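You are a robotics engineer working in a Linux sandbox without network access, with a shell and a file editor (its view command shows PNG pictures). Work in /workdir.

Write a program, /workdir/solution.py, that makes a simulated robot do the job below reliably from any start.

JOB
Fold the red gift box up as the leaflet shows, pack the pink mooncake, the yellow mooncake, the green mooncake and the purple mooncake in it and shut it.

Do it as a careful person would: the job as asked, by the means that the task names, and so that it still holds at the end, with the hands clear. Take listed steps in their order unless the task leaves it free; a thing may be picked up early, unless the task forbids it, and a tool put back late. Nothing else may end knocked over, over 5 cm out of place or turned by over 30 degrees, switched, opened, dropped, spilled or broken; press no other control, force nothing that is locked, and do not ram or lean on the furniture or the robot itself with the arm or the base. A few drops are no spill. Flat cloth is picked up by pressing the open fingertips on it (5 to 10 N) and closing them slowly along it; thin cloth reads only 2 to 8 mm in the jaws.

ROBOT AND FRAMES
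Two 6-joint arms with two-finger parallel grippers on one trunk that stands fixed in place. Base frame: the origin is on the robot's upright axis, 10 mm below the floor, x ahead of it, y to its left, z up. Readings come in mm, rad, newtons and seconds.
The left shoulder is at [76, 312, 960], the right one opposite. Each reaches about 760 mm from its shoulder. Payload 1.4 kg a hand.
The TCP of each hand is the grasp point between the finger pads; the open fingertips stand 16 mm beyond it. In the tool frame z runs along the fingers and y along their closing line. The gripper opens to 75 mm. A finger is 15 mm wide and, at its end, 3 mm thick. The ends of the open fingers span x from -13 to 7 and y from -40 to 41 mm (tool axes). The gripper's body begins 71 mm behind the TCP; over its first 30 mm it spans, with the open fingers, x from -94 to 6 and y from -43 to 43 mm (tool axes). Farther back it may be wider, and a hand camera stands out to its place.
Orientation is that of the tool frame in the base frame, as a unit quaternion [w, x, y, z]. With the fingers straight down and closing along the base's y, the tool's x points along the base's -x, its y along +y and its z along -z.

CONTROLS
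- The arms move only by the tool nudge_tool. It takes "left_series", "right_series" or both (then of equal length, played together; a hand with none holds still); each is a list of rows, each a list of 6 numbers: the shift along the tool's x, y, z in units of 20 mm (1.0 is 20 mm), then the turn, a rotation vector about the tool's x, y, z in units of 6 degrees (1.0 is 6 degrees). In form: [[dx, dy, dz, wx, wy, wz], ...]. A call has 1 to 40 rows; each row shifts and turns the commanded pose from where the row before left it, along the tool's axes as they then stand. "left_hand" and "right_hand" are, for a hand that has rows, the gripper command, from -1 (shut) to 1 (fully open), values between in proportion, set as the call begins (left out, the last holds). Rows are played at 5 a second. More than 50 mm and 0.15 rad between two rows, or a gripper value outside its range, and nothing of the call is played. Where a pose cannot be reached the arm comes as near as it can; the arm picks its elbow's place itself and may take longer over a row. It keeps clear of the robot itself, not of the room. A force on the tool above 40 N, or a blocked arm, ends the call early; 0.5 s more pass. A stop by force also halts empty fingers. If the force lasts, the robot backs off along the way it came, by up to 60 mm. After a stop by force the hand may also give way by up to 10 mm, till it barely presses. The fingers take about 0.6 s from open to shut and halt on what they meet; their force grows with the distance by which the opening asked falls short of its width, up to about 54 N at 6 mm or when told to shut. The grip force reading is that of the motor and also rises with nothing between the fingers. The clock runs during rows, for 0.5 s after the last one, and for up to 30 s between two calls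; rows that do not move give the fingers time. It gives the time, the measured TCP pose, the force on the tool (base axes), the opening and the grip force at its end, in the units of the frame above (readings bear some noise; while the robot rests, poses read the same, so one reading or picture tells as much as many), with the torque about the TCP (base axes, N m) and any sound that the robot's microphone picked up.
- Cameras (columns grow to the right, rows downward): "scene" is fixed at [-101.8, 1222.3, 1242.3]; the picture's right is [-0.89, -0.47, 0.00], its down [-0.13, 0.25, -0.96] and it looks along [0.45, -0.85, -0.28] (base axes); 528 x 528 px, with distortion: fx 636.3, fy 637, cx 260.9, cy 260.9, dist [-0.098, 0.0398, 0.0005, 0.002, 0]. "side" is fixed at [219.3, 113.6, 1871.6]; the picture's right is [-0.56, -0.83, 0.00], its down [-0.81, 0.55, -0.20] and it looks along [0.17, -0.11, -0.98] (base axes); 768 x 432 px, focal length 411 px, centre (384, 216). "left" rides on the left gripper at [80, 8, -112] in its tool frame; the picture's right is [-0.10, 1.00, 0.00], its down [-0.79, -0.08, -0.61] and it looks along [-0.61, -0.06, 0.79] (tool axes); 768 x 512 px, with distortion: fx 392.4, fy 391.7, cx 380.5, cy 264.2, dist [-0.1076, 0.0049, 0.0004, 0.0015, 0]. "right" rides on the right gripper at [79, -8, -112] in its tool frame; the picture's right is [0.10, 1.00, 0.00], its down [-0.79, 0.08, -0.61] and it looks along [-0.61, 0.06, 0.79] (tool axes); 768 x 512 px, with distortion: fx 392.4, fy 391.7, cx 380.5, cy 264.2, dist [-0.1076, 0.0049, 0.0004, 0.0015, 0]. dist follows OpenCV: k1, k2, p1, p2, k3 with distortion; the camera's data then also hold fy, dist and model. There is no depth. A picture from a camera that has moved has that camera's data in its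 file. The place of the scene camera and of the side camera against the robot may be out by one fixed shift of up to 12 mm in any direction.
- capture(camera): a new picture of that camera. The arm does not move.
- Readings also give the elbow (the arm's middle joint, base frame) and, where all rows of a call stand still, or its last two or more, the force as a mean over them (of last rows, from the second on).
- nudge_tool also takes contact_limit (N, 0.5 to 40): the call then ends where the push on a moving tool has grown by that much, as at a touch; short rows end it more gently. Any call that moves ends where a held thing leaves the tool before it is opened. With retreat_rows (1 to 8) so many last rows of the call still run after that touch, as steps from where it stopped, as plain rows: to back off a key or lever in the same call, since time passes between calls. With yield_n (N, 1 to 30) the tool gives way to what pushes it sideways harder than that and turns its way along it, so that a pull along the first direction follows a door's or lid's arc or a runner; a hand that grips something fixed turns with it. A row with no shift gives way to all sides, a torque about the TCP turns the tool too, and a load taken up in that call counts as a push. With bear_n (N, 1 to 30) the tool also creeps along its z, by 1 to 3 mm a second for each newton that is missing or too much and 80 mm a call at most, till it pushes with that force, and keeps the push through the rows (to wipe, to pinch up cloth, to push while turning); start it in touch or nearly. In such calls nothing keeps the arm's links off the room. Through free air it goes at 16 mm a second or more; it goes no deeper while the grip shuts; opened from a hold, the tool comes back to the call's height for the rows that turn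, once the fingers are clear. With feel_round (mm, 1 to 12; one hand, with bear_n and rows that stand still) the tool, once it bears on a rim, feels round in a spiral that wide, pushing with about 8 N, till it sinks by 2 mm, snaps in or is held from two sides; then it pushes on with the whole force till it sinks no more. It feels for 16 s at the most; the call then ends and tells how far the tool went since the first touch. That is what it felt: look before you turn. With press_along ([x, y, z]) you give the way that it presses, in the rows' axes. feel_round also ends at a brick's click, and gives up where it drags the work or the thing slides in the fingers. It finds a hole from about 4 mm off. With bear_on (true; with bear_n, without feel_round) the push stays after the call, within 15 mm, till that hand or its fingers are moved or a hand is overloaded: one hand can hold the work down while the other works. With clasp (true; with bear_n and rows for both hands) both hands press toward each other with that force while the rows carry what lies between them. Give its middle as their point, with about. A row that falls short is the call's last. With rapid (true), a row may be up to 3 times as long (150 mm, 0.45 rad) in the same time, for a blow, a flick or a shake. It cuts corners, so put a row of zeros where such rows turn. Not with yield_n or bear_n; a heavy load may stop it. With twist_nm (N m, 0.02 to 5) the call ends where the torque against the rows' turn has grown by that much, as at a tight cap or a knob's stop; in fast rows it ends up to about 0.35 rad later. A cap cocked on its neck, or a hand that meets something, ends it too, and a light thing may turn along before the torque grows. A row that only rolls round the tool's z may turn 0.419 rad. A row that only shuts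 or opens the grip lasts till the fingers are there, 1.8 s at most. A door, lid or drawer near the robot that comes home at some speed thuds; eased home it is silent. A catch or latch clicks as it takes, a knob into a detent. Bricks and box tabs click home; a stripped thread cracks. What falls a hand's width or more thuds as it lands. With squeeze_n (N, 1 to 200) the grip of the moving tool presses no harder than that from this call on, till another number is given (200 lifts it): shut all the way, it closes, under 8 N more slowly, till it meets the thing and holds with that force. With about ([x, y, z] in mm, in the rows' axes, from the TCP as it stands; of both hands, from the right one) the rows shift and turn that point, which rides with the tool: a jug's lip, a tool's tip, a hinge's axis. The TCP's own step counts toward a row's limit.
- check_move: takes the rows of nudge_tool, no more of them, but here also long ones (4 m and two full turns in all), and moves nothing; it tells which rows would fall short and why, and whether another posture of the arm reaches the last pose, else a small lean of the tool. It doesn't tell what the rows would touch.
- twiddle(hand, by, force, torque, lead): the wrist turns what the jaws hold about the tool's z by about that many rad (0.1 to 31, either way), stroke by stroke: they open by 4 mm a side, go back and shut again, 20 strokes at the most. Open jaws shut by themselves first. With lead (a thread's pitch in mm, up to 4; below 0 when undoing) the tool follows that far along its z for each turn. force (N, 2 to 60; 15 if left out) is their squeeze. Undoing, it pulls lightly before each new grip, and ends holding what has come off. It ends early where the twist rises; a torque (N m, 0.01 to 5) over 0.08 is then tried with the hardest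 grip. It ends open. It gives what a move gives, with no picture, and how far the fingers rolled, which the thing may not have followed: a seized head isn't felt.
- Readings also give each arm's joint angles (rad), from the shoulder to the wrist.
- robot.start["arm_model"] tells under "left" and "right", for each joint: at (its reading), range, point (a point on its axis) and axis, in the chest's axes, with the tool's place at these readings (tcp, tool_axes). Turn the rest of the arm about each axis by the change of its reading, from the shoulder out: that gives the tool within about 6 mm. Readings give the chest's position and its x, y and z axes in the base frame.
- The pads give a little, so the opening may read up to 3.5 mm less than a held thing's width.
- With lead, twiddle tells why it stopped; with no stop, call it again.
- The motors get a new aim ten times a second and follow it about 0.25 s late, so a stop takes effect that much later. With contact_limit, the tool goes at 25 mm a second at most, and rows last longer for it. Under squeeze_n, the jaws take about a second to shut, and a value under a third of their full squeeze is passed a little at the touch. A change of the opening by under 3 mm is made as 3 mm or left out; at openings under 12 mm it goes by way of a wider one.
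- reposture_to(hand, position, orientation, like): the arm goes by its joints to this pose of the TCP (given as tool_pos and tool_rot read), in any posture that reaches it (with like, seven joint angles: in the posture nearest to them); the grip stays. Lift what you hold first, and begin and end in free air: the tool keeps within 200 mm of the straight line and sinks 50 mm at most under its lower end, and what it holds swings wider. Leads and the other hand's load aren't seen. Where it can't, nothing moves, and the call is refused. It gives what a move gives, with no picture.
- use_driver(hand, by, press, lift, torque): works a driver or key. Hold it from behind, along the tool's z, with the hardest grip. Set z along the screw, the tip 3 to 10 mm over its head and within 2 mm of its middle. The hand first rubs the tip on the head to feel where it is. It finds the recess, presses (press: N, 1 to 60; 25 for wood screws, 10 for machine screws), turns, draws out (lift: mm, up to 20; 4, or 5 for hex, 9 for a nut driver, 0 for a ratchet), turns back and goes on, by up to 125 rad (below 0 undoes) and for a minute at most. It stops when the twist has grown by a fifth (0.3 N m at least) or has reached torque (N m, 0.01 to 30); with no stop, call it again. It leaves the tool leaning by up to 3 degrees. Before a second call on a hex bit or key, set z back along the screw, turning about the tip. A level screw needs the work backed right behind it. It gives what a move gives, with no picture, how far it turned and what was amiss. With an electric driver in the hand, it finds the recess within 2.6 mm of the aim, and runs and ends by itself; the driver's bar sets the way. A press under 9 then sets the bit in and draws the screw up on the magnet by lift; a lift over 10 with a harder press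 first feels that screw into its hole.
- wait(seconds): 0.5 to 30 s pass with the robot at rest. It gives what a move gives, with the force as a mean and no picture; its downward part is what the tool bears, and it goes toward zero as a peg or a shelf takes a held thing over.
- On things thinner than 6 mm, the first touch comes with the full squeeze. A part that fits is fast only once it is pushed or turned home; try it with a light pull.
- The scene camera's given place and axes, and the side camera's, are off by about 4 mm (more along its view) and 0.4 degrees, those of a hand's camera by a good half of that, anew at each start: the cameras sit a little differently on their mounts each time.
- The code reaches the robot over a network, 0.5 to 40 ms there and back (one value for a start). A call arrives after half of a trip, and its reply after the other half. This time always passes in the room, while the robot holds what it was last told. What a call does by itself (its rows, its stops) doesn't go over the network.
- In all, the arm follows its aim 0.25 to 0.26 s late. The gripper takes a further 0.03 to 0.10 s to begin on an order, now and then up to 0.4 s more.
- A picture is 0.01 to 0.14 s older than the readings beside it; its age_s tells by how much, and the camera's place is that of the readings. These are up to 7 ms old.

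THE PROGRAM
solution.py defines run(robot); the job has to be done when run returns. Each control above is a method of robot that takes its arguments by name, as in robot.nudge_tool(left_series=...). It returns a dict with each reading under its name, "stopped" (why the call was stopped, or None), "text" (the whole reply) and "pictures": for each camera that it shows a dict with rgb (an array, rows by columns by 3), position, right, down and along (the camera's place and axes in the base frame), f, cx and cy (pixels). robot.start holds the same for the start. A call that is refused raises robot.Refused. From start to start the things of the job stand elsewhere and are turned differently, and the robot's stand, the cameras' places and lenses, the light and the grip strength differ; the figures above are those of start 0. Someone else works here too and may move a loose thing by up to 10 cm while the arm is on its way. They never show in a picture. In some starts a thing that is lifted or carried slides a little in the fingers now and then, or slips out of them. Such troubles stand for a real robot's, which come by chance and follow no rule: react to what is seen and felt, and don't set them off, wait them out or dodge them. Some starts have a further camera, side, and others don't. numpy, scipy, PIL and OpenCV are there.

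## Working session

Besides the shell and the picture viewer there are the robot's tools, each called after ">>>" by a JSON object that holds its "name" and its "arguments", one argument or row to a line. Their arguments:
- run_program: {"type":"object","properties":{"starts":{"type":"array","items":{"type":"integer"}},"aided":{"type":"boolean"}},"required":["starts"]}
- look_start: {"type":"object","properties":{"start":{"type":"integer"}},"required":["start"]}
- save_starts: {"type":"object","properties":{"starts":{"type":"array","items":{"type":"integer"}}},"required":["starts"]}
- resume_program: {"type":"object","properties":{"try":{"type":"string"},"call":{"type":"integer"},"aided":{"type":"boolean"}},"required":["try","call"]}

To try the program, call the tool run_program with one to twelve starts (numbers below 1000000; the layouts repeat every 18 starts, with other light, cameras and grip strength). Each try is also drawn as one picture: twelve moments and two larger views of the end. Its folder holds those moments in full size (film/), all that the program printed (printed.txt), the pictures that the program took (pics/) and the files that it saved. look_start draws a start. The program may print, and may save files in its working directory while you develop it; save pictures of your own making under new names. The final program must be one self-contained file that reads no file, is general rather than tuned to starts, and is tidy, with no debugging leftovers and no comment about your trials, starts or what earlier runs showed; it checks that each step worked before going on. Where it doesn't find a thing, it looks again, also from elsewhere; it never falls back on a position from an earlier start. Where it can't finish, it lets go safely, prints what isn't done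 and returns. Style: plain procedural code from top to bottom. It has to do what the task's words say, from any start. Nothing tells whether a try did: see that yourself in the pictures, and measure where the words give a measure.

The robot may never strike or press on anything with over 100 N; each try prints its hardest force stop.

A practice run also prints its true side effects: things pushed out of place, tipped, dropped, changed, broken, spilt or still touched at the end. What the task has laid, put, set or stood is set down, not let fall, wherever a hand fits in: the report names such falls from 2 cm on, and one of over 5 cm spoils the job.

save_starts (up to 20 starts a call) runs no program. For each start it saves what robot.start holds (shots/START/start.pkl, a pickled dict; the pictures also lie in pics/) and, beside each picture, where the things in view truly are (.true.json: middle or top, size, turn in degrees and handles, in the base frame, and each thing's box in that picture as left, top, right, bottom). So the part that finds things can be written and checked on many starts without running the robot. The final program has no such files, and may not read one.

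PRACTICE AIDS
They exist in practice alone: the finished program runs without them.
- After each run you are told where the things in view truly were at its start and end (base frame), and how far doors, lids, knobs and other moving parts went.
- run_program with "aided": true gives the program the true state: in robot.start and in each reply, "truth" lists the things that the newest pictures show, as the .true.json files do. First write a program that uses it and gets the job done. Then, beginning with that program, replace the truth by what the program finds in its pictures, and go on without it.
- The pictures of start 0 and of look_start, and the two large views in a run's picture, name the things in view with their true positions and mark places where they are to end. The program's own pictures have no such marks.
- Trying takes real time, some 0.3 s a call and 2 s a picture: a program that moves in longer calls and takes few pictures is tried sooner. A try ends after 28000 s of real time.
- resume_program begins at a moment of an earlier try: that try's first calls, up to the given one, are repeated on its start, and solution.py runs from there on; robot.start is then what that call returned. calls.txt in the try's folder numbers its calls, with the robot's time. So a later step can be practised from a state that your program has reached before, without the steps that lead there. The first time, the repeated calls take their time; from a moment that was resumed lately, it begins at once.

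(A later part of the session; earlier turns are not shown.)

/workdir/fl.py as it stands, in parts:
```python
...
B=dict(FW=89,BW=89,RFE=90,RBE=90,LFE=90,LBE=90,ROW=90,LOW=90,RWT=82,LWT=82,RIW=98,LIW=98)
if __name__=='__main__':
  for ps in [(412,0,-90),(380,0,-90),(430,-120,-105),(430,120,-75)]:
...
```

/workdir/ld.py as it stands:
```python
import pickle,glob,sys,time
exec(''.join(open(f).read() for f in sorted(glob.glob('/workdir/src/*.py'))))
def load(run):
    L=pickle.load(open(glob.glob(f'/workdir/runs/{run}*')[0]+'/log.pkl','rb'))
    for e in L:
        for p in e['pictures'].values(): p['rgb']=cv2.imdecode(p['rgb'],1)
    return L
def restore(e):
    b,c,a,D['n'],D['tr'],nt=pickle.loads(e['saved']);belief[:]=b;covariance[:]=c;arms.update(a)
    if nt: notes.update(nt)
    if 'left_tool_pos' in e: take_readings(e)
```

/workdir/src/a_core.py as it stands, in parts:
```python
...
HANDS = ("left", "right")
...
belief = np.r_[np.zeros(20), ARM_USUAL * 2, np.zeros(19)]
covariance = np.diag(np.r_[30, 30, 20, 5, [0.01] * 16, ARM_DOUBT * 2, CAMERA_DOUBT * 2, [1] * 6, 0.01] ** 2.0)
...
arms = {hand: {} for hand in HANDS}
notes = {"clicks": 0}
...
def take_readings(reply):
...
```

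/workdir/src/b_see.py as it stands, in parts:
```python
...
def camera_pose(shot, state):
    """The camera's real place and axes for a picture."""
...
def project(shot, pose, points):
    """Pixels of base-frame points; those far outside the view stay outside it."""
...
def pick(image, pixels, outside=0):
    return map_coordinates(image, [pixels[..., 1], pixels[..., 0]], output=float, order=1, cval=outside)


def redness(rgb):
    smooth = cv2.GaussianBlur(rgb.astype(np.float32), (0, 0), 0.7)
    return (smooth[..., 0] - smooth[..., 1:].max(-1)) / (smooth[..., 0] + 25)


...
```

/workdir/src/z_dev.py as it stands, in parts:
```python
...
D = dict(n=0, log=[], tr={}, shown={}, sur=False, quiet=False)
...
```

>>> {"name": "run_program", "arguments": {
  "starts": [18,19,23,25,29,31,32,35],
  "aided": true
}}

```text
start 18: the program ran to its end; ended at 74 s after 50 calls; force stops 0; side effects: none; picture: runs/077_start18/film.png
truly, at the start (base frame, mm): red gift box middle [467.0, 12.0, 739.0], turned -39.0 degrees; pink mooncake middle [532.0, -319.0, 750.0], turned -118.0 degrees; red gift box inside top [469.0, 15.0, 741.0], turned -39.0 degrees; yellow mooncake middle [694.0, -177.0, 750.0], turned 18.0 degrees; green mooncake middle [547.0, 448.0, 750.0], turned 84.0 degrees; purple mooncake middle [439.0, 315.0, 750.0], turned 92.0 degrees; red gift box front wall middle [408.0, -60.0, 739.0], turned to 0.0 degrees (shut 90.0, open 0.0); red gift box left front ear middle [321.0, 13.0, 739.0], turned to -0.0 degrees (shut 90.0, open 0.0); red gift box left inner wall middle [326.0, 127.0, 739.0], turned to 0.0 degrees (shut 90.0, open 0.0); red gift box left wall top middle [351.0, 107.0, 739.0], turned to 0.0 degrees (shut 90.0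, open 0.0); red gift box right front ear middle [496.0, -131.0, 739.0], turned to -0.0 degrees (shut 90.0, open 0.0); red gift box left outer wall middle [376.0, 86.0, 739.0], turned to 0.0 degrees (shut 90.0, open 0.0); red gift box left back ear middle [437.0, 155.0, 739.0], turned to 0.0 degrees (shut 90.0, open 0.0); red gift box right outer wall middle [557.0, -63.0, 739.0], turned to 0.0 degrees (shut 90.0, open 0.0); red gift box right wall top middle [582.0, -83.0, 739.0], turned to 0.0 degrees (shut 90.0, open 0.0); red gift box back wall middle [526.0, 84.0, 739.0], turned to -0.0 degrees (shut 90.0, open 0.0)
truly, at the end (base frame, mm): red gift box middle [467.0, 12.0, 739.0], turned -39.0 degrees; pink mooncake middle [532.0, -319.0, 750.0], turned -118.0 degrees; red gift box inside top [469.0, 15.0, 741.0], turned -39.0 degrees; yellow mooncake middle [694.0, -177.0, 750.0], turned 18.0 degrees; green mooncake middle [547.0, 448.0, 750.0], turned 84.0 degrees; purple mooncake middle [439.0, 315.0, 750.0], turned 92.0 degrees; red gift box left inner wall middle [326.0, 127.0, 739.0], turned to 0.0 degrees (shut 90.0, open 0.0); red gift box left wall top middle [351.0, 107.0, 739.0], turned to 0.0 degrees (shut 90.0, open 0.0); red gift box left back ear middle [437.0, 155.0, 739.0], turned to 0.0 degrees (shut 90.0, open 0.0); red gift box left lid wing middle [509.0, 218.0, 739.0], turned to 0.0 degrees (shut 90.0, open 0.0); red gift box left outer wall middle [376.0, 86.0, 739.0], turned to 0.0 degrees (shut 90.0, open 0.0)
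truly, parts that move: red gift box front wall turns from 90 (shut) to 0 (open) degrees: 0 at the start, 0 to 0 on the way, 0 at the end; red gift box left front ear turns from 90 (shut) to 0 (open) degrees: -0 at the start, -0 to -0 on the way, -0 at the end; red gift box left inner wall turns from 90 (shut) to 0 (open) degrees: 0 at the start, 0 to 0 on the way, 0 at the end; red gift box left wall top turns from 90 (shut) to 0 (open) degrees: 0 at the start, 0 to 0 on the way, 0 at the end; red gift box right front ear turns from 90 (shut) to 0 (open) degrees: -0 at the start, -0 to -0 on the way, -0 at the end; red gift box left outer wall turns from 90 (shut) to 0 (open) degrees: 0 at the start, 0 to 0 on the way, 0 at the end; red gift box left back ear turns from 90 (shut) to 0 (open) degrees: 0 at the start, 0 to 0 on the way, 0 at the end; red gift box right outer wall turns from 90 (shut) to 0 (open) degrees: 0 at the start, 0 to 0 on the way, 0 at the end

start 19: the program ran to its end; ended at 56 s after 40 calls; force stops 0; side effects: none; picture: runs/077_start19/film.png
truly, at the start (base frame, mm): red gift box middle [333.0, -282.0, 750.0], turned -99.0 degrees; pink mooncake middle [238.0, -540.0, 761.0], turned 10.0 degrees; red gift box inside top [337.0, -283.0, 752.0], turned -99.0 degrees; yellow mooncake middle [509.0, -553.0, 761.0], turned 121.0 degrees; green mooncake middle [643.0, -143.0, 761.0], turned 172.0 degrees; purple mooncake middle [448.0, -28.0, 761.0], turned -154.0 degrees; red gift box front wall middle [242.0, -268.0, 750.0], turned to 0.0 degrees (shut 90.0, open 0.0); red gift box right front ear middle [226.0, -380.0, 750.0], turned to -0.0 degrees (shut 90.0, open 0.0); red gift box right outer wall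 middle [316.0, -398.0, 750.0], turned to 0.0 degrees (shut 90.0, open 0.0); red gift box left front ear middle [260.0, -156.0, 750.0], turned to -0.0 degrees (shut 90.0, open 0.0); red gift box right wall top middle [311.0, -430.0, 750.0], turned to 0.0 degrees (shut 90.0, open 0.0); red gift box left outer wall middle [351.0, -166.0, 750.0], turned to 0.0 degrees (shut 90.0, open 0.0); red gift box back wall middle [425.0, -296.0, 750.0], turned to -0.0 degrees (shut 90.0, open 0.0); red gift box right inner wall middle [306.0, -462.0, 750.0], turned to 0.0 degrees (shut 90.0, open 0.0); red gift box right back ear middle [407.0, -408.0, 750.0], turned to 0.0 degrees (shut 90.0, open 0.0); red gift box left wall top middle [356.0, -134.0, 750.0], turned to 0.0 degrees (shut 90.0, open 0.0)
truly, at the end (base frame, mm): red gift box middle [333.0, -282.0, 750.0], turned -99.0 degrees; pink mooncake middle [238.0, -540.0, 761.0], turned 10.0 degrees; red gift box inside top [337.0, -283.0, 752.0], turned -99.0 degrees; yellow mooncake middle [509.0, -553.0, 761.0], turned 121.0 degrees; green mooncake middle [643.0, -143.0, 761.0], turned 172.0 degrees; purple mooncake middle [448.0, -28.0, 761.0], turned -154.0 degrees; red gift box right front ear middle [226.0, -380.0, 750.0], turned to -0.0 degrees (shut 90.0, open 0.0); red gift box right wall top middle [311.0, -430.0, 750.0], turned to 0.0 degrees (shut 90.0, open 0.0); red gift box right inner wall middle [306.0, -462.0, 750.0], turned to 0.0 degrees (shut 90.0, open 0.0); red gift box right outer wall middle [316.0, -398.0, 750.0], turned to 0.0 degrees (shut 90.0, open 0.0); red gift box front wall middle [242.0, -268.0, 750.0], turned to 0.0 degrees (shut 90.0, open 0.0); red gift box right back ear middle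 [407.0, -408.0, 750.0], turned to 0.0 degrees (shut 90.0, open 0.0); red gift box back wall middle [425.0, -296.0, 750.0], turned to -0.0 degrees (shut 90.0, open 0.0); red gift box right lid wing middle [503.0, -407.0, 750.0], turned to 0.0 degrees (shut 90.0, open 0.0); red gift box left front ear middle [260.0, -156.0, 750.0], turned to -0.0 degrees (shut 90.0, open 0.0); red gift box left outer wall middle [351.0, -166.0, 750.0], turned to 0.0 degrees (shut 90.0, open 0.0)
truly, parts that move: red gift box front wall turns from 90 (shut) to 0 (open) degrees: 0 at the start, 0 to 0 on the way, 0 at the end; red gift box right front ear turns from 90 (shut) to 0 (open) degrees: -0 at the start, -0 to -0 on the way, -0 at the end; red gift box right outer wall turns from 90 (shut) to 0 (open) degrees: 0 at the start, 0 to 0 on the way, 0 at the end; red gift box left front ear turns from 90 (shut) to 0 (open) degrees: -0 at the start, -0 to -0 on the way, -0 at the end; red gift box right wall top turns from 90 (shut) to 0 (open) degrees: 0 at the start, 0 to 0 on the way, 0 at the end; red gift box left outer wall turns from 90 (shut) to 0 (open) degrees: 0 at the start, 0 to 0 on the way, 0 at the end; red gift box back wall turns from 90 (shut) to 0 (open) degrees: -0 at the start, -0 to -0 on the way, -0 at the end; red gift box right inner wall turns from 90 (shut) to 0 (open) degrees: 0 at the start, 0 to 0 on the way, 0 at the end

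start 23: the program ran to its end; ended at 74 s after 50 calls; force stops 0; side effects: none; picture: runs/077_start23/film.png
truly, at the start (base frame, mm): red gift box middle [434.0, -126.0, 737.0], turned 14.0 degrees; pink mooncake middle [453.0, -355.0, 747.0], turned -56.0 degrees; red gift box inside top [433.0, -122.0, 738.0], turned 14.0 degrees; yellow mooncake middle [325.0, -306.0, 747.0], turned -94.0 degrees; green mooncake middle [618.0, 198.0, 747.0], turned -134.0 degrees; purple mooncake middle [615.0, 21.0, 747.0], turned -7.0 degrees; red gift box left front ear middle [346.0, -242.0, 737.0], turned to -0.0 degrees (shut 90.0, open 0.0); red gift box left wall top middle [289.0, -162.0, 737.0], turned to 0.0 degrees (shut 90.0, open 0.0); red gift box left inner wall middle [258.0, -170.0, 737.0], turned to 0.0 degrees (shut 90.0, open 0.0); red gift box left outer wall middle [320.0, -154.0, 737.0], turned to 0.0 degrees (shut 90.0, open 0.0); red gift box front wall middle [456.0, -216.0, 737.0], turned to 0.0 degrees (shut 90.0, open 0.0); red gift box left back ear middle [302.0, -64.0, 737.0], turned to 0.0 degrees (shut 90.0, open 0.0); red gift box back wall middle [412.0, -36.0, 737.0], turned to -0.0 degrees (shut 90.0, open 0.0); red gift box tuck flap middle [369.0, 138.0, 737.0], turned to -0.0 degrees (shut 90.0, open 0.0); red gift box right front ear middle [566.0, -188.0, 737.0], turned to -0.0 degrees (shut 90.0, open 0.0); red gift box left lid wing middle [294.0, 31.0, 737.0], turned to 0.0 degrees (shut 90.0, open 0.0)
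truly, at the end (base frame, mm): red gift box middle [434.0, -126.0, 737.0], turned 14.0 degrees; pink mooncake middle [453.0, -355.0, 747.0], turned -56.0 degrees; red gift box inside top [433.0, -122.0, 738.0], turned 14.0 degrees; yellow mooncake middle [325.0, -306.0, 747.0], turned -94.0 degrees; green mooncake middle [618.0, 198.0, 747.0], turned -134.0 degrees; purple mooncake middle [615.0, 21.0, 747.0], turned -7.0 degrees; red gift box left front ear middle [346.0, -242.0, 737.0], turned to -0.0 degrees (shut 90.0, open 0.0); red gift box left inner wall middle [258.0, -170.0, 737.0], turned to 0.0 degrees (shut 90.0, open 0.0); red gift box left wall top middle [289.0, -162.0, 737.0], turned to 0.0 degrees (shut 90.0, open 0.0); red gift box left outer wall middle [320.0, -154.0, 737.0], turned to 0.0 degrees (shut 90.0, open 0.0); red gift box front wall middle [456.0, -216.0, 737.0], turned to 0.0 degrees (shut 90.0, open 0.0); red gift box tuck flap middle [369.0, 138.0, 737.0], turned to -0.0 degrees (shut 90.0, open 0.0); red gift box left back ear middle [302.0, -64.0, 737.0], turned to 0.0 degrees (shut 90.0, open 0.0)
truly, parts that move: red gift box left front ear turns from 90 (shut) to 0 (open) degrees: -0 at the start, -0 to -0 on the way, -0 at the end; red gift box left wall top turns from 90 (shut) to 0 (open) degrees: 0 at the start, 0 to 0 on the way, 0 at the end; red gift box left inner wall turns from 90 (shut) to 0 (open) degrees: 0 at the start, 0 to 0 on the way, 0 at the end; red gift box left outer wall turns from 90 (shut) to 0 (open) degrees: 0 at the start, 0 to 0 on the way, 0 at the end; red gift box front wall turns from 90 (shut) to 0 (open) degrees: 0 at the start, 0 to 0 on the way, 0 at the end; red gift box left back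 ear turns from 90 (shut) to 0 (open) degrees: 0 at the start, 0 to 0 on the way, 0 at the end; red gift box back wall turns from 90 (shut) to 0 (open) degrees: -0 at the start, -0 to -0 on the way, -0 at the end; red gift box tuck flap turns from 90 (shut) to 0 (open) degrees: -0 at the start, -0 to -0 on the way, -0 at the end

start 25: the program ran to its end; ended at 75 s after 50 calls; force stops 0; side effects: none; picture: runs/077_start25/film.png
truly, at the start (base frame, mm): red gift box middle [440.0, -61.0, 751.0], turned 112.0 degrees; pink mooncake middle [480.0, -344.0, 761.0], turned -97.0 degrees; red gift box inside top [437.0, -62.0, 752.0], turned 112.0 degrees; yellow mooncake middle [382.0, -325.0, 761.0], turned -172.0 degrees; green mooncake middle [446.0, 249.0, 761.0], turned 101.0 degrees; purple mooncake middle [399.0, 321.0, 761.0], turned -62.0 degrees; red gift box right back ear middle [313.0, 10.0, 751.0], turned to 0.0 degrees (shut 90.0, open 0.0); red gift box right inner wall middle [373.0, 108.0, 751.0], turned to 0.0 degrees (shut 90.0, open 0.0); red gift box right wall top middle [384.0, 78.0, 751.0], turned to 0.0 degrees (shut 90.0, open 0.0); red gift box right lid wing middle [231.0, -39.0, 751.0], turned to 0.0 degrees (shut 90.0, open 0.0); red gift box right outer wall middle [396.0, 48.0, 751.0], turned to 0.0 degrees (shut 90.0, open 0.0); red gift box back wall middle [354.0, -96.0, 751.0], turned to -0.0 degrees (shut 90.0, open 0.0); red gift box right front ear middle [483.0, 79.0, 751.0], turned to -0.0 degrees (shut 90.0, open 0.0); red gift box lid middle [269.0, -130.0, 751.0], turned to -0.0 degrees (shut 90.0, open 0.0); red gift box left lid wing middle [304.0, -222.0, 751.0], turned to 0.0 degrees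 (shut 90.0, open 0.0); red gift box tuck flap middle [188.0, -162.0, 751.0], turned to -0.0 degrees (shut 90.0, open 0.0)
truly, at the end (base frame, mm): red gift box middle [440.0, -61.0, 751.0], turned 112.0 degrees; pink mooncake middle [480.0, -344.0, 761.0], turned -97.0 degrees; red gift box inside top [437.0, -62.0, 752.0], turned 112.0 degrees; yellow mooncake middle [382.0, -325.0, 761.0], turned -172.0 degrees; green mooncake middle [446.0, 249.0, 761.0], turned 101.0 degrees; purple mooncake middle [399.0, 321.0, 761.0], turned -62.0 degrees; red gift box left lid wing middle [304.0, -222.0, 751.0], turned to 0.0 degrees (shut 90.0, open 0.0); red gift box tuck flap middle [188.0, -162.0, 751.0], turned to -0.0 degrees (shut 90.0, open 0.0); red gift box left back ear middle [397.0, -200.0, 751.0], turned to 0.0 degrees (shut 90.0, open 0.0); red gift box lid middle [269.0, -130.0, 751.0], turned to -0.0 degrees (shut 90.0, open 0.0); red gift box left inner wall middle [508.0, -229.0, 751.0], turned to 0.0 degrees (shut 90.0, open 0.0); red gift box right inner wall middle [373.0, 108.0, 751.0], turned to 0.0 degrees (shut 90.0, open 0.0); red gift box left wall top middle [496.0, -200.0, 751.0], turned to 0.0 degrees (shut 90.0, open 0.0); red gift box back wall middle [354.0, -96.0, 751.0], turned to -0.0 degrees (shut 90.0, open 0.0); red gift box left outer wall middle [484.0, -170.0, 751.0], turned to 0.0 degrees (shut 90.0, open 0.0); red gift box right wall top middle [384.0, 78.0, 751.0], turned to 0.0 degrees (shut 90.0, open 0.0)
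truly, parts that move: red gift box right back ear turns from 90 (shut) to 0 (open) degrees: 0 at the start, 0 to 0 on the way, 0 at the end; red gift box right inner wall turns from 90 (shut) to 0 (open) degrees: 0 at the start, 0 to 0 on the way, 0 at the end; red gift box right wall top turns from 90 (shut) to 0 (open) degrees: 0 at the start, 0 to 0 on the way, 0 at the end; red gift box right lid wing turns from 90 (shut) to 0 (open) degrees: 0 at the start, 0 to 0 on the way, 0 at the end; red gift box right outer wall turns from 90 (shut) to 0 (open) degrees: 0 at the start, 0 to 0 on the way, 0 at the end; red gift box back wall turns from 90 (shut) to 0 (open) degrees: -0 at the start, -0 to -0 on the way, -0 at the end; red gift box right front ear turns from 90 (shut) to 0 (open) degrees: -0 at the start, -0 to -0 on the way, -0 at the end; red gift box lid turns from 90 (shut) to 0 (open) degrees: -0 at the start, -0 to -0 on the way, -0 at the end

start 29: the program ran to its end; ended at 75 s after 50 calls; force stops 0; side effects: none; picture: runs/077_start29/film.png
truly, at the start (base frame, mm): red gift box middle [423.0, 29.0, 737.0], turned 49.0 degrees; pink mooncake middle [402.0, -220.0, 747.0], turned -53.0 degrees; red gift box inside top [420.0, 31.0, 738.0], turned 49.0 degrees; yellow mooncake middle [518.0, -167.0, 747.0], turned -28.0 degrees; green mooncake middle [264.0, 449.0, 747.0], turned 153.0 degrees; purple mooncake middle [392.0, 368.0, 747.0], turned -93.0 degrees; red gift box right lid wing middle [347.0, 225.0, 737.0], turned to 0.0 degrees (shut 90.0, open 0.0); red gift box lid middle [284.0, 150.0, 737.0], turned to 0.0 degrees (shut 90.0, open 0.0); red gift box right back ear middle [428.0, 174.0, 737.0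], turned to 0.0 degrees (shut 90.0, open 0.0); red gift box tuck flap middle [218.0, 207.0, 737.0], turned to -0.0 degrees (shut 90.0, open 0.0); red gift box back wall middle [353.0, 90.0, 737.0], turned to -0.0 degrees (shut 90.0, open 0.0); red gift box left lid wing middle [218.0, 76.0, 737.0], turned to 0.0 degrees (shut 90.0, open 0.0); red gift box right outer wall middle [500.0, 117.0, 737.0], turned to 0.0 degrees (shut 90.0, open 0.0); red gift box right wall top middle [521.0, 142.0, 737.0], turned to 0.0 degrees (shut 90.0, open 0.0); red gift box right inner wall middle [542.0, 166.0, 737.0], turned to 0.0 degrees (shut 90.0, open 0.0); red gift box left back ear middle [279.0, 3.0, 737.0], turned to 0.0 degrees (shut 90.0, open 0.0)
truly, at the end (base frame, mm): red gift box middle [423.0, 29.0, 737.0], turned 49.0 degrees; pink mooncake middle [402.0, -220.0, 747.0], turned -53.0 degrees; red gift box inside top [420.0, 31.0, 738.0], turned 49.0 degrees; yellow mooncake middle [518.0, -167.0, 747.0], turned -28.0 degrees; green mooncake middle [264.0, 449.0, 747.0], turned 153.0 degrees; purple mooncake middle [392.0, 368.0, 747.0], turned -93.0 degrees; red gift box tuck flap middle [218.0, 207.0, 737.0], turned to -0.0 degrees (shut 90.0, open 0.0); red gift box right lid wing middle [347.0, 225.0, 737.0], turned to 0.0 degrees (shut 90.0, open 0.0); red gift box lid middle [284.0, 150.0, 737.0], turned to 0.0 degrees (shut 90.0, open 0.0); red gift box left inner wall middle [304.0, -109.0, 737.0], turned to 0.0 degrees (shut 90.0, open 0.0); red gift box right back ear middle [428.0, 174.0, 737.0], turned to 0.0 degrees (shut 90.0, open 0.0); red gift box left lid wing middle [218.0, 76.0, 737.0], turned to 0.0 degrees (shut 90.0, open 0.0); red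 gift box left wall top middle [325.0, -84.0, 737.0], turned to 0.0 degrees (shut 90.0, open 0.0); red gift box back wall middle [353.0, 90.0, 737.0], turned to -0.0 degrees (shut 90.0, open 0.0); red gift box left front ear middle [418.0, -117.0, 737.0], turned to -0.0 degrees (shut 90.0, open 0.0)
truly, parts that move: red gift box right lid wing turns from 90 (shut) to 0 (open) degrees: 0 at the start, 0 to 0 on the way, 0 at the end; red gift box lid turns from 90 (shut) to 0 (open) degrees: 0 at the start, 0 to 0 on the way, 0 at the end; red gift box right back ear turns from 90 (shut) to 0 (open) degrees: 0 at the start, 0 to 0 on the way, 0 at the end; red gift box tuck flap turns from 90 (shut) to 0 (open) degrees: -0 at the start, -0 to -0 on the way, -0 at the end; red gift box back wall turns from 90 (shut) to 0 (open) degrees: -0 at the start, -0 to -0 on the way, -0 at the end; red gift box left lid wing turns from 90 (shut) to 0 (open) degrees: 0 at the start, 0 to 0 on the way, 0 at the end; red gift box right outer wall turns from 90 (shut) to 0 (open) degrees: 0 at the start, 0 to 0 on the way, 0 at the end; red gift box right wall top turns from 90 (shut) to 0 (open) degrees: 0 at the start, 0 to 0 on the way, 0 at the end

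start 31: the program ran to its end; ended at 68 s after 46 calls; force stops 0; side effects: none; picture: runs/077_start31/film.png
truly, at the start (base frame, mm): red gift box middle [436.0, -150.0, 741.0], turned -105.0 degrees; pink mooncake middle [391.0, -436.0, 752.0], turned -80.0 degrees; red gift box inside top [440.0, -151.0, 743.0], turned -105.0 degrees; yellow mooncake middle [538.0, -384.0, 752.0], turned -133.0 degrees; green mooncake middle [672.0, 8.0, 752.0], turned 6.0 degrees; purple mooncake middle [402.0, 122.0, 752.0], turned 22.0 degrees; red gift box right front ear middle [318.0, -236.0, 741.0], turned to -0.0 degrees (shut 90.0, open 0.0); red gift box right wall top middle [397.0, -295.0, 741.0], turned to 0.0 degrees (shut 90.0, open 0.0); red gift box right outer wall middle [406.0, -264.0, 741.0], turned to 0.0 degrees (shut 90.0, open 0.0); red gift box right inner wall middle [389.0, -325.0, 741.0], turned to 0.0 degrees (shut 90.0, open 0.0); red gift box front wall middle [347.0, -126.0, 741.0], turned to 0.0 degrees (shut 90.0, open 0.0); red gift box right back ear middle [495.0, -283.0, 741.0], turned to 0.0 degrees (shut 90.0, open 0.0); red gift box back wall middle [526.0, -174.0, 741.0], turned to -0.0 degrees (shut 90.0, open 0.0); red gift box left front ear middle [377.0, -17.0, 741.0], turned to -0.0 degrees (shut 90.0, open 0.0); red gift box left outer wall middle [467.0, -37.0, 741.0], turned to 0.0 degrees (shut 90.0, open 0.0); red gift box right lid wing middle [591.0, -293.0, 741.0], turned to 0.0 degrees (shut 90.0, open 0.0)
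truly, at the end (base frame, mm): red gift box middle [436.0, -150.0, 741.0], turned -105.0 degrees; pink mooncake middle [391.0, -436.0, 752.0], turned -80.0 degrees; red gift box inside top [440.0, -151.0, 743.0], turned -105.0 degrees; yellow mooncake middle [538.0, -384.0, 752.0], turned -133.0 degrees; green mooncake middle [672.0, 8.0, 752.0], turned 6.0 degrees; purple mooncake middle [402.0, 122.0, 752.0], turned 22.0 degrees; red gift box right inner wall middle [389.0, -325.0, 741.0], turned to 0.0 degrees (shut 90.0, open 0.0); red gift box right front ear middle [318.0, -236.0, 741.0], turned to -0.0 degrees (shut 90.0, open 0.0); red gift box right wall top middle [397.0, -295.0, 741.0], turned to 0.0 degrees (shut 90.0, open 0.0); red gift box right outer wall middle [406.0, -264.0, 741.0], turned to 0.0 degrees (shut 90.0, open 0.0); red gift box right back ear middle [495.0, -283.0, 741.0], turned to 0.0 degrees (shut 90.0, open 0.0); red gift box front wall middle [347.0, -126.0, 741.0], turned to 0.0 degrees (shut 90.0, open 0.0)
truly, parts that move: red gift box right front ear turns from 90 (shut) to 0 (open) degrees: -0 at the start, -0 to -0 on the way, -0 at the end; red gift box right wall top turns from 90 (shut) to 0 (open) degrees: 0 at the start, 0 to 0 on the way, 0 at the end; red gift box right outer wall turns from 90 (shut) to 0 (open) degrees: 0 at the start, 0 to 0 on the way, 0 at the end; red gift box right inner wall turns from 90 (shut) to 0 (open) degrees: 0 at the start, 0 to 0 on the way, 0 at the end; red gift box front wall turns from 90 (shut) to 0 (open) degrees: 0 at the start, 0 to 0 on the way, 0 at the end; red gift box right back ear turns from 90 (shut) to 0 (open) degrees: 0 at the start, 0 to 0 on the way, 0 at the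 end; red gift box back wall turns from 90 (shut) to 0 (open) degrees: -0 at the start, -0 to -0 on the way, -0 at the end; red gift box left front ear turns from 90 (shut) to 0 (open) degrees: -0 at the start, -0 to -0 on the way, -0 at the end

start 32: the program ran to its end; ended at 74 s after 50 calls; force stops 0; side effects: none; picture: runs/077_start32/film.png
truly, at the start (base frame, mm): red gift box middle [362.0, -106.0, 735.0], turned -130.0 degrees; pink mooncake middle [478.0, -470.0, 746.0], turned 40.0 degrees; red gift box inside top [365.0, -109.0, 737.0], turned -130.0 degrees; yellow mooncake middle [574.0, -379.0, 746.0], turned -66.0 degrees; green mooncake middle [573.0, 190.0, 746.0], turned 16.0 degrees; purple mooncake middle [694.0, 225.0, 746.0], turned 127.0 degrees; red gift box right outer wall middle [287.0, -197.0, 735.0], turned to 0.0 degrees (shut 90.0, open 0.0); red gift box right wall top middle [266.0, -222.0, 735.0], turned to 0.0 degrees (shut 90.0, open 0.0); red gift box right inner wall middle [246.0, -246.0, 735.0], turned to 0.0 degrees (shut 90.0, open 0.0); red gift box right front ear middle [219.0, -135.0, 735.0], turned to -0.0 degrees (shut 90.0, open 0.0); red gift box right back ear middle [360.0, -252.0, 735.0], turned to 0.0 degrees (shut 90.0, open 0.0); red gift box front wall middle [290.0, -47.0, 735.0], turned to 0.0 degrees (shut 90.0, open 0.0); red gift box back wall middle [434.0, -166.0, 735.0], turned to -0.0 degrees (shut 90.0, open 0.0); red gift box right lid wing middle [442.0, -301.0, 735.0], turned to 0.0 degrees (shut 90.0, open 0.0); red gift box lid middle [504.0, -224.0, 735.0], turned to -0.0 degrees (shut 90.0, open 0.0); red gift box left outer wall middle [437.0, -16.0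, 735.0], turned to 0.0 degrees (shut 90.0, open 0.0)
truly, at the end (base frame, mm): red gift box middle [362.0, -106.0, 735.0], turned -130.0 degrees; pink mooncake middle [478.0, -470.0, 746.0], turned 40.0 degrees; red gift box inside top [365.0, -109.0, 737.0], turned -130.0 degrees; yellow mooncake middle [574.0, -379.0, 746.0], turned -66.0 degrees; green mooncake middle [573.0, 190.0, 746.0], turned 16.0 degrees; purple mooncake middle [694.0, 225.0, 746.0], turned 127.0 degrees; red gift box right inner wall middle [246.0, -246.0, 735.0], turned to 0.0 degrees (shut 90.0, open 0.0); red gift box right wall top middle [266.0, -222.0, 735.0], turned to 0.0 degrees (shut 90.0, open 0.0); red gift box right back ear middle [360.0, -252.0, 735.0], turned to 0.0 degrees (shut 90.0, open 0.0); red gift box right outer wall middle [287.0, -197.0, 735.0], turned to 0.0 degrees (shut 90.0, open 0.0); red gift box right lid wing middle [442.0, -301.0, 735.0], turned to 0.0 degrees (shut 90.0, open 0.0); red gift box right front ear middle [219.0, -135.0, 735.0], turned to -0.0 degrees (shut 90.0, open 0.0); red gift box back wall middle [434.0, -166.0, 735.0], turned to -0.0 degrees (shut 90.0, open 0.0); red gift box lid middle [504.0, -224.0, 735.0], turned to -0.0 degrees (shut 90.0, open 0.0); red gift box tuck flap middle [571.0, -280.0, 735.0], turned to -0.0 degrees (shut 90.0, open 0.0)
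truly, parts that move: red gift box right outer wall turns from 90 (shut) to 0 (open) degrees: 0 at the start, 0 to 0 on the way, 0 at the end; red gift box right wall top turns from 90 (shut) to 0 (open) degrees: 0 at the start, 0 to 0 on the way, 0 at the end; red gift box right inner wall turns from 90 (shut) to 0 (open) degrees: 0 at the start, 0 to 0 on the way, 0 at the end; red gift box right front ear turns from 90 (shut) to 0 (open) degrees: -0 at the start, -0 to -0 on the way, -0 at the end; red gift box right back ear turns from 90 (shut) to 0 (open) degrees: 0 at the start, 0 to 0 on the way, 0 at the end; red gift box front wall turns from 90 (shut) to 0 (open) degrees: 0 at the start, 0 to 0 on the way, 0 at the end; red gift box back wall turns from 90 (shut) to 0 (open) degrees: -0 at the start, -0 to -0 on the way, -0 at the end; red gift box right lid wing turns from 90 (shut) to 0 (open) degrees: 0 at the start, 0 to 0 on the way, 0 at the end

start 35: the program ran to its end; ended at 66 s after 44 calls; force stops 0; side effects: none; picture: runs/077_start35/film.png
truly, at the start (base frame, mm): red gift box middle [437.0, -249.0, 751.0], turned 15.0 degrees; pink mooncake middle [225.0, -467.0, 762.0], turned -168.0 degrees; red gift box inside top [436.0, -245.0, 753.0], turned 15.0 degrees; yellow mooncake middle [454.0, -611.0, 762.0], turned -156.0 degrees; green mooncake middle [553.0, -28.0, 762.0], turned 101.0 degrees; purple mooncake middle [574.0, 69.0, 762.0], turned 143.0 degrees; red gift box left inner wall middle [261.0, -295.0, 751.0], turned to 0.0 degrees (shut 90.0, open 0.0); red gift box left wall top middle [292.0, -287.0, 751.0], turned to 0.0 degrees (shut 90.0, open 0.0); red gift box left outer wall middle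 [324.0, -279.0, 751.0], turned to 0.0 degrees (shut 90.0, open 0.0); red gift box left back ear middle [304.0, -189.0, 751.0], turned to 0.0 degrees (shut 90.0, open 0.0); red gift box left front ear middle [351.0, -367.0, 751.0], turned to -0.0 degrees (shut 90.0, open 0.0); red gift box back wall middle [414.0, -159.0, 751.0], turned to -0.0 degrees (shut 90.0, open 0.0); red gift box left lid wing middle [295.0, -94.0, 751.0], turned to 0.0 degrees (shut 90.0, open 0.0); red gift box front wall middle [461.0, -339.0, 751.0], turned to 0.0 degrees (shut 90.0, open 0.0); red gift box lid middle [391.0, -71.0, 751.0], turned to 0.0 degrees (shut 90.0, open 0.0); red gift box right outer wall middle [551.0, -220.0, 751.0], turned to 0.0 degrees (shut 90.0, open 0.0)
truly, at the end (base frame, mm): red gift box middle [437.0, -249.0, 751.0], turned 15.0 degrees; pink mooncake middle [225.0, -467.0, 762.0], turned -168.0 degrees; red gift box inside top [436.0, -245.0, 753.0], turned 15.0 degrees; yellow mooncake middle [454.0, -611.0, 762.0], turned -156.0 degrees; green mooncake middle [553.0, -28.0, 762.0], turned 101.0 degrees; purple mooncake middle [574.0, 69.0, 762.0], turned 143.0 degrees; red gift box left inner wall middle [261.0, -295.0, 751.0], turned to 0.0 degrees (shut 90.0, open 0.0); red gift box left front ear middle [351.0, -367.0, 751.0], turned to -0.0 degrees (shut 90.0, open 0.0); red gift box left wall top middle [292.0, -287.0, 751.0], turned to 0.0 degrees (shut 90.0, open 0.0); red gift box left outer wall middle [324.0, -279.0, 751.0], turned to 0.0 degrees (shut 90.0, open 0.0); red gift box front wall middle [461.0, -339.0, 751.0], turned to 0.0 degrees (shut 90.0, open 0.0); red gift box left back ear middle [304.0, -189.0, 751.0], turned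 to 0.0 degrees (shut 90.0, open 0.0); red gift box back wall middle [414.0, -159.0, 751.0], turned to -0.0 degrees (shut 90.0, open 0.0); red gift box left lid wing middle [295.0, -94.0, 751.0], turned to 0.0 degrees (shut 90.0, open 0.0); red gift box right front ear middle [570.0, -309.0, 751.0], turned to -0.0 degrees (shut 90.0, open 0.0); red gift box right outer wall middle [551.0, -220.0, 751.0], turned to 0.0 degrees (shut 90.0, open 0.0)
truly, parts that move: red gift box left inner wall turns from 90 (shut) to 0 (open) degrees: 0 at the start, 0 to 0 on the way, 0 at the end; red gift box left wall top turns from 90 (shut) to 0 (open) degrees: 0 at the start, 0 to 0 on the way, 0 at the end; red gift box left outer wall turns from 90 (shut) to 0 (open) degrees: 0 at the start, 0 to 0 on the way, 0 at the end; red gift box left back ear turns from 90 (shut) to 0 (open) degrees: 0 at the start, 0 to 0 on the way, 0 at the end; red gift box left front ear turns from 90 (shut) to 0 (open) degrees: -0 at the start, -0 to -0 on the way, -0 at the end; red gift box back wall turns from 90 (shut) to 0 (open) degrees: -0 at the start, -0 to -0 on the way, -0 at the end; red gift box left lid wing turns from 90 (shut) to 0 (open) degrees: 0 at the start, 0 to 0 on the way, 0 at the end; red gift box front wall turns from 90 (shut) to 0 (open) degrees: 0 at the start, 0 to 0 on the way, 0 at the end
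```

```bash
cd /workdir; for d in runs/076*; do echo $d; grep -E "mount|found|RESULT|UNFIN" $d/out.txt | sed 's/array//g'; grep learn $d/out.txt | awk '{printf "%s%s/%s ", substr($2,1,2),$3,$4}'; echo; done
```

```text
runs/076*
grep: runs/076*/out.txt: No such file or directory
grep: runs/076*/out.txt: No such file or directory
```

```bash
cd /workdir && for d in runs/077*; do echo $d; grep -E "mount|found|RESULT|UNFIN" $d/out.txt | sed 's/array//g; s/[][ ]\+/ /g' | tr '\n' ' '; echo; grep learn $d/out.txt | awk '{printf "%s%d ", substr($2,1,2),$3*100}'; echo; done
cat > t.py <<'E'
from ld import *
def shots_of(d):
    S,sv=pickle.load(open(d+'/shots.pkl','rb'));restore(dict(saved=sv))
    for s in S: s['rgb']=cv2.imdecode(s['rgb'],1);s['hidden']=cv2.imdecode(s['hidden'],0);s['red']=np.uint8(redness(s['rgb'])>.3)
    return S
if __name__=='__main__':
  out=[]
  for d in sorted(glob.glob('runs/077*')):
    S=shots_of(d);X,Y=np.meshgrid(np.arange(1000,50,-5),np.arange(700,-850,-5),indexing='ij');P=np.stack([X,Y,X*0+belief[2]],-1)
    L=[]
    for s in S:
        if s['camera'] not in HANDS: continue
        px=project(s,camera_pose(s,belief),P);ok=pick(s['hidden'],px,1)==0
        im=cv2.remap(s['rgb'],np.float32(px),None,cv2.INTER_LINEAR).astype(float);im[~ok]=np.nan;L.append(im)
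    im=np.uint8(np.nan_to_num(np.nanmedian(L,0)));im[::20,::20]=(0,0,255);cv2.putText(im,d[-2:],(3,15),0,.5,(255,255,0),1);cv2.circle(im,(140,120),2,(0,0,255),-1);out.append(im)
  cv2.imwrite('v/a.png',cv2.resize(np.vstack([np.hstack(out[i:i+2]) for i in range(0,8,2)])[...,::-1],None,fx=1.7,fy=1.7))
E
python3 t.py 2>/dev/null
```

```text
runs/077_start18
mount ( -2.6, -0.5, -1.4 ), ( -2.9, -0.8, -0.4 ), ( -2.9, -0.6, -0.8 )  mount ( 1.7, -0.9, 0.5 ), None, ( 1.7, -1.2, 0.2 )  found 475. 10. 740. -40.5 528183.35393608 RESULT 1.6 -1. 2.7 -0.4  
si100 sc100 ri100 le100 ri100 le100 ri100 le100 le100 le100 le100 le100 le100 le99 le100 le100 le100 ri100 ri100 ri100 ri98 ri95 ri95 ri100 ri100 ri98 ri100 
runs/077_start19
mount None, ( -0.1, -0.6, -3.8 ), None  mount ( 0.9, 1.3, -1.8 ), ( 1.1, 1.6, -1.8 ), ( 0.8, 1.4, -2. )  found 345. -285. 740. -97.5 463172.5960213324 RESULT 0.3 -2.4 2.6 0.6  
si100 sc100 ri100 le100 ri100 le100 le100 ri100 le100 le100 le100 le100 le100 le96 le100 ri100 ri100 ri100 ri98 ri97 ri97 ri100 ri100 ri100 
runs/077_start23
mount ( 0.3, -2.4, -4.5 ), ( 0.6, -2.4, -4.4 ), ( 0.9, -2.4, -4.2 )  mount ( 0.2, -2.3, 0.4 ), ( 0.6, -2.2, -0.4 ), ( 0.3, -1.9, 0.3 )  found 445. -122. 740. 13.5 589972.7141673653 RESULT -1.2 -1.7 2.4 -0.2  
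si100 sc89 ri100 le74 le100 ri100 le100 ri100 le100 le100 le100 le100 le100 le100 le100 le100 le100 le100 le99 ri100 ri100 ri99 ri100 ri100 ri100 ri100 ri100 ri100 ri100 
runs/077_start25
mount ( 1.7, -1. , -7.3 ), ( 1.7, -0.9, -7.1 ), ( 2. , -0.4, -6.7 )  mount ( -1.6, 2.6, 2.6 ), None, ( -1.3, 1.8, 2.3 )  found 465. -60. 740. 111. 545751.3668447705 RESULT -2.6 4. 3.8 0.1  
si94 sc89 ri100 le98 ri100 le100 ri80 le100 le100 le100 le100 le98 le100 le100 le100 le97 le100 ri100 ri100 ri100 ri100 ri100 ri100 ri100 ri100 ri100 ri100 
runs/077_start29
mount ( -4.7, -1.1, 2.2 ), ( -5.1, -1. , 2. ), ( -4.8, -1. , 2.6 )  mount ( -0.5, -2.4, 1.1 ), ( -0.2, -2.6, 0.7 ), ( -0.4, -2.5, 1.4 )  found 425. 23. 740. 48. 598776.8244003793 RESULT 5.6 0.4 0.7 0.1  
si100 sc84 ri100 le100 ri100 le100 ri100 le97 le100 le100 le100 le100 le100 le100 le100 le100 le100 le100 ri100 ri100 ri100 ri97 ri98 ri100 ri100 ri100 ri100 
runs/077_start31
mount ( -2.4, 0.8, 2.1 ), ( -2.5, 0.8, 1.9 ), ( -2.3, 0.9, 2.2 )  mount ( -1.4, 2.4, 4.7 ), ( -1.5, 2.1, 4.1 ), ( -1.2, 2.3, 4.4 )  found 440. -145. 740. -106.5 441263.3227209551 RESULT 8.8 2.3 1.4 -0.  
si100 sc100 ri100 le100 ri100 le100 ri100 le100 le100 le99 le100 le100 le99 le99 le97 le100 ri100 ri100 ri100 ri98 ri97 ri97 ri100 ri100 ri100 ri100 
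runs/077_start32
mount ( -1.2, 0.5, -2. ), ( -1. , 0.5, -2.2 ), None  mount ( -2.9, 0.1, 1.6 ), None, ( -2.8, -0.3, 1.7 )  found 365. -103. 740. -129. 574536.2848705293 RESULT 7. -1.8 3.7 0.2  
si100 sc100 ri100 le100 ri100 le100 ri100 le100 le100 le100 le100 le100 le97 le97 le100 le97 le100 le100 ri100 ri100 ri100 ri100 ri100 ri100 ri100 ri100 ri100 
runs/077_start35
mount None, ( -1.4, -2.4, 1.2 ), ( -1.6, -2.5, 1.4 )  mount ( 2.1, -1.3, -1. ), ( 1.9, -1.4, -1.7 ), ( 2. , -1.5, -1. )  found 445. -250. 740. 15. 502800.7044336584 RESULT 6.1 -0.3 0.4 -0.4  
si100 sc92 ri100 le100 ri100 le100 ri100 le100 le100 le100 le100 le100 le100 le100 le100 ri100 ri100 ri99 ri100 ri100 ri100 ri99 ri100 ri100 ri100 
```

View /workdir/v/a.png

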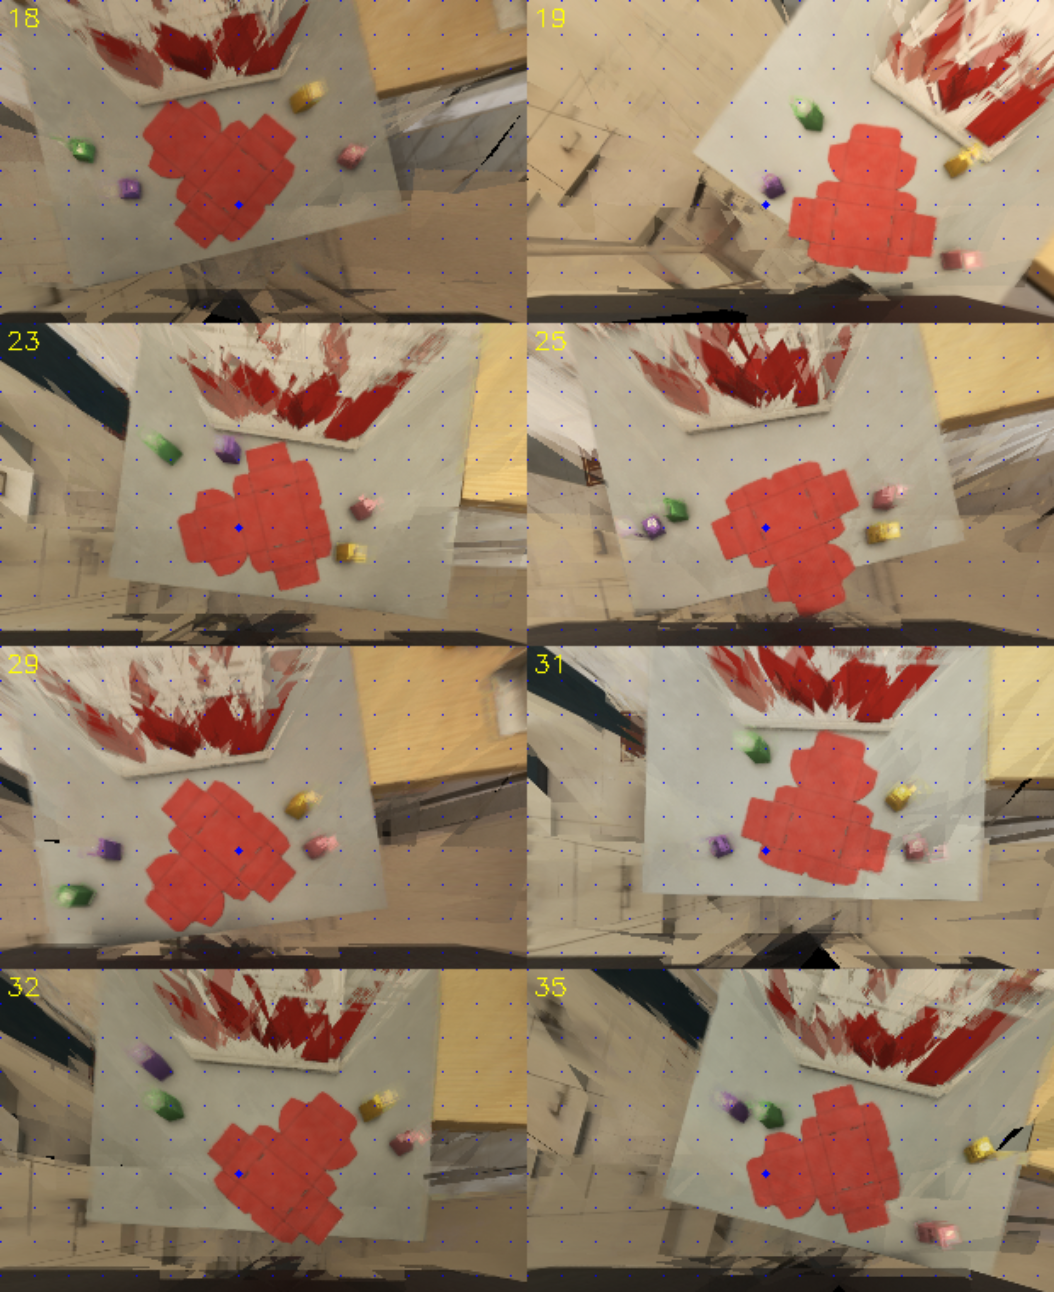

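```bash
cd /workdir && cat >> ld.py <<'E'
def restore(e):
    b,c,a,D['n'],D['tr'],nt=pickle.loads(e['saved']);belief[:len(b)]=b;covariance[:len(b),:len(b)]=c;arms.update(a)
    if nt: notes.update(nt)
    if 'left_tool_pos' in e: take_readings(e)
def shots_of(d):
    S,sv=pickle.load(open(d+'/shots.pkl','rb'));restore(dict(saved=sv))
    for s in S: s['rgb']=cv2.imdecode(s['rgb'],1);s['hidden']=cv2.imdecode(s['hidden'],0);s['red']=np.uint8(redness(s['rgb'])>.3)
    return S
E
cat > t.py <<'E'
from ld import *
out=[]
for d in sorted(glob.glob('runs/077*')):
    S=shots_of(d);X,Y=np.meshgrid(np.arange(900,50,-5),np.arange(700,-850,-5),indexing='ij');P=np.stack([X,Y,X*0+belief[2]],-1)
    G=0;N=0
    for s in S:
        px=project(s,camera_pose(s,belief),P);ok=pick(s['hidden'],px,1)==0
        im=np.log(cv2.remap(cv2.GaussianBlur(s['rgb'].astype(np.float32),(0,0),1.),np.float32(px),None,cv2.INTER_LINEAR)+10)
        im=im-0.7*im.mean(-1,keepdims=True)
        im=cv2.GaussianBlur(im,(0,0),1)
        ok=cv2.erode(np.uint8(ok),np.ones((7,7)))[...,None]
        g=np.concatenate(np.gradient(im,axis=(0,1)),-1);g/=np.maximum(1,np.linalg.norm(g,axis=-1,keepdims=True)/.02)
        G=G+g*ok;N=N+ok*1.
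    E=np.linalg.norm(G/np.maximum(N,1),axis=-1)/.02
    im=cv2.applyColorMap(np.uint8(np.clip(E*2,0,1)*255),cv2.COLORMAP_TURBO);im[N[...,0]<2]=0;out.append(im)
cv2.imwrite('v/a.png',cv2.resize(np.vstack([np.hstack(out[i:i+2]) for i in range(0,8,2)]),None,fx=1.5,fy=1.5))
E
python3 t.py
```

```text
(no output)
```

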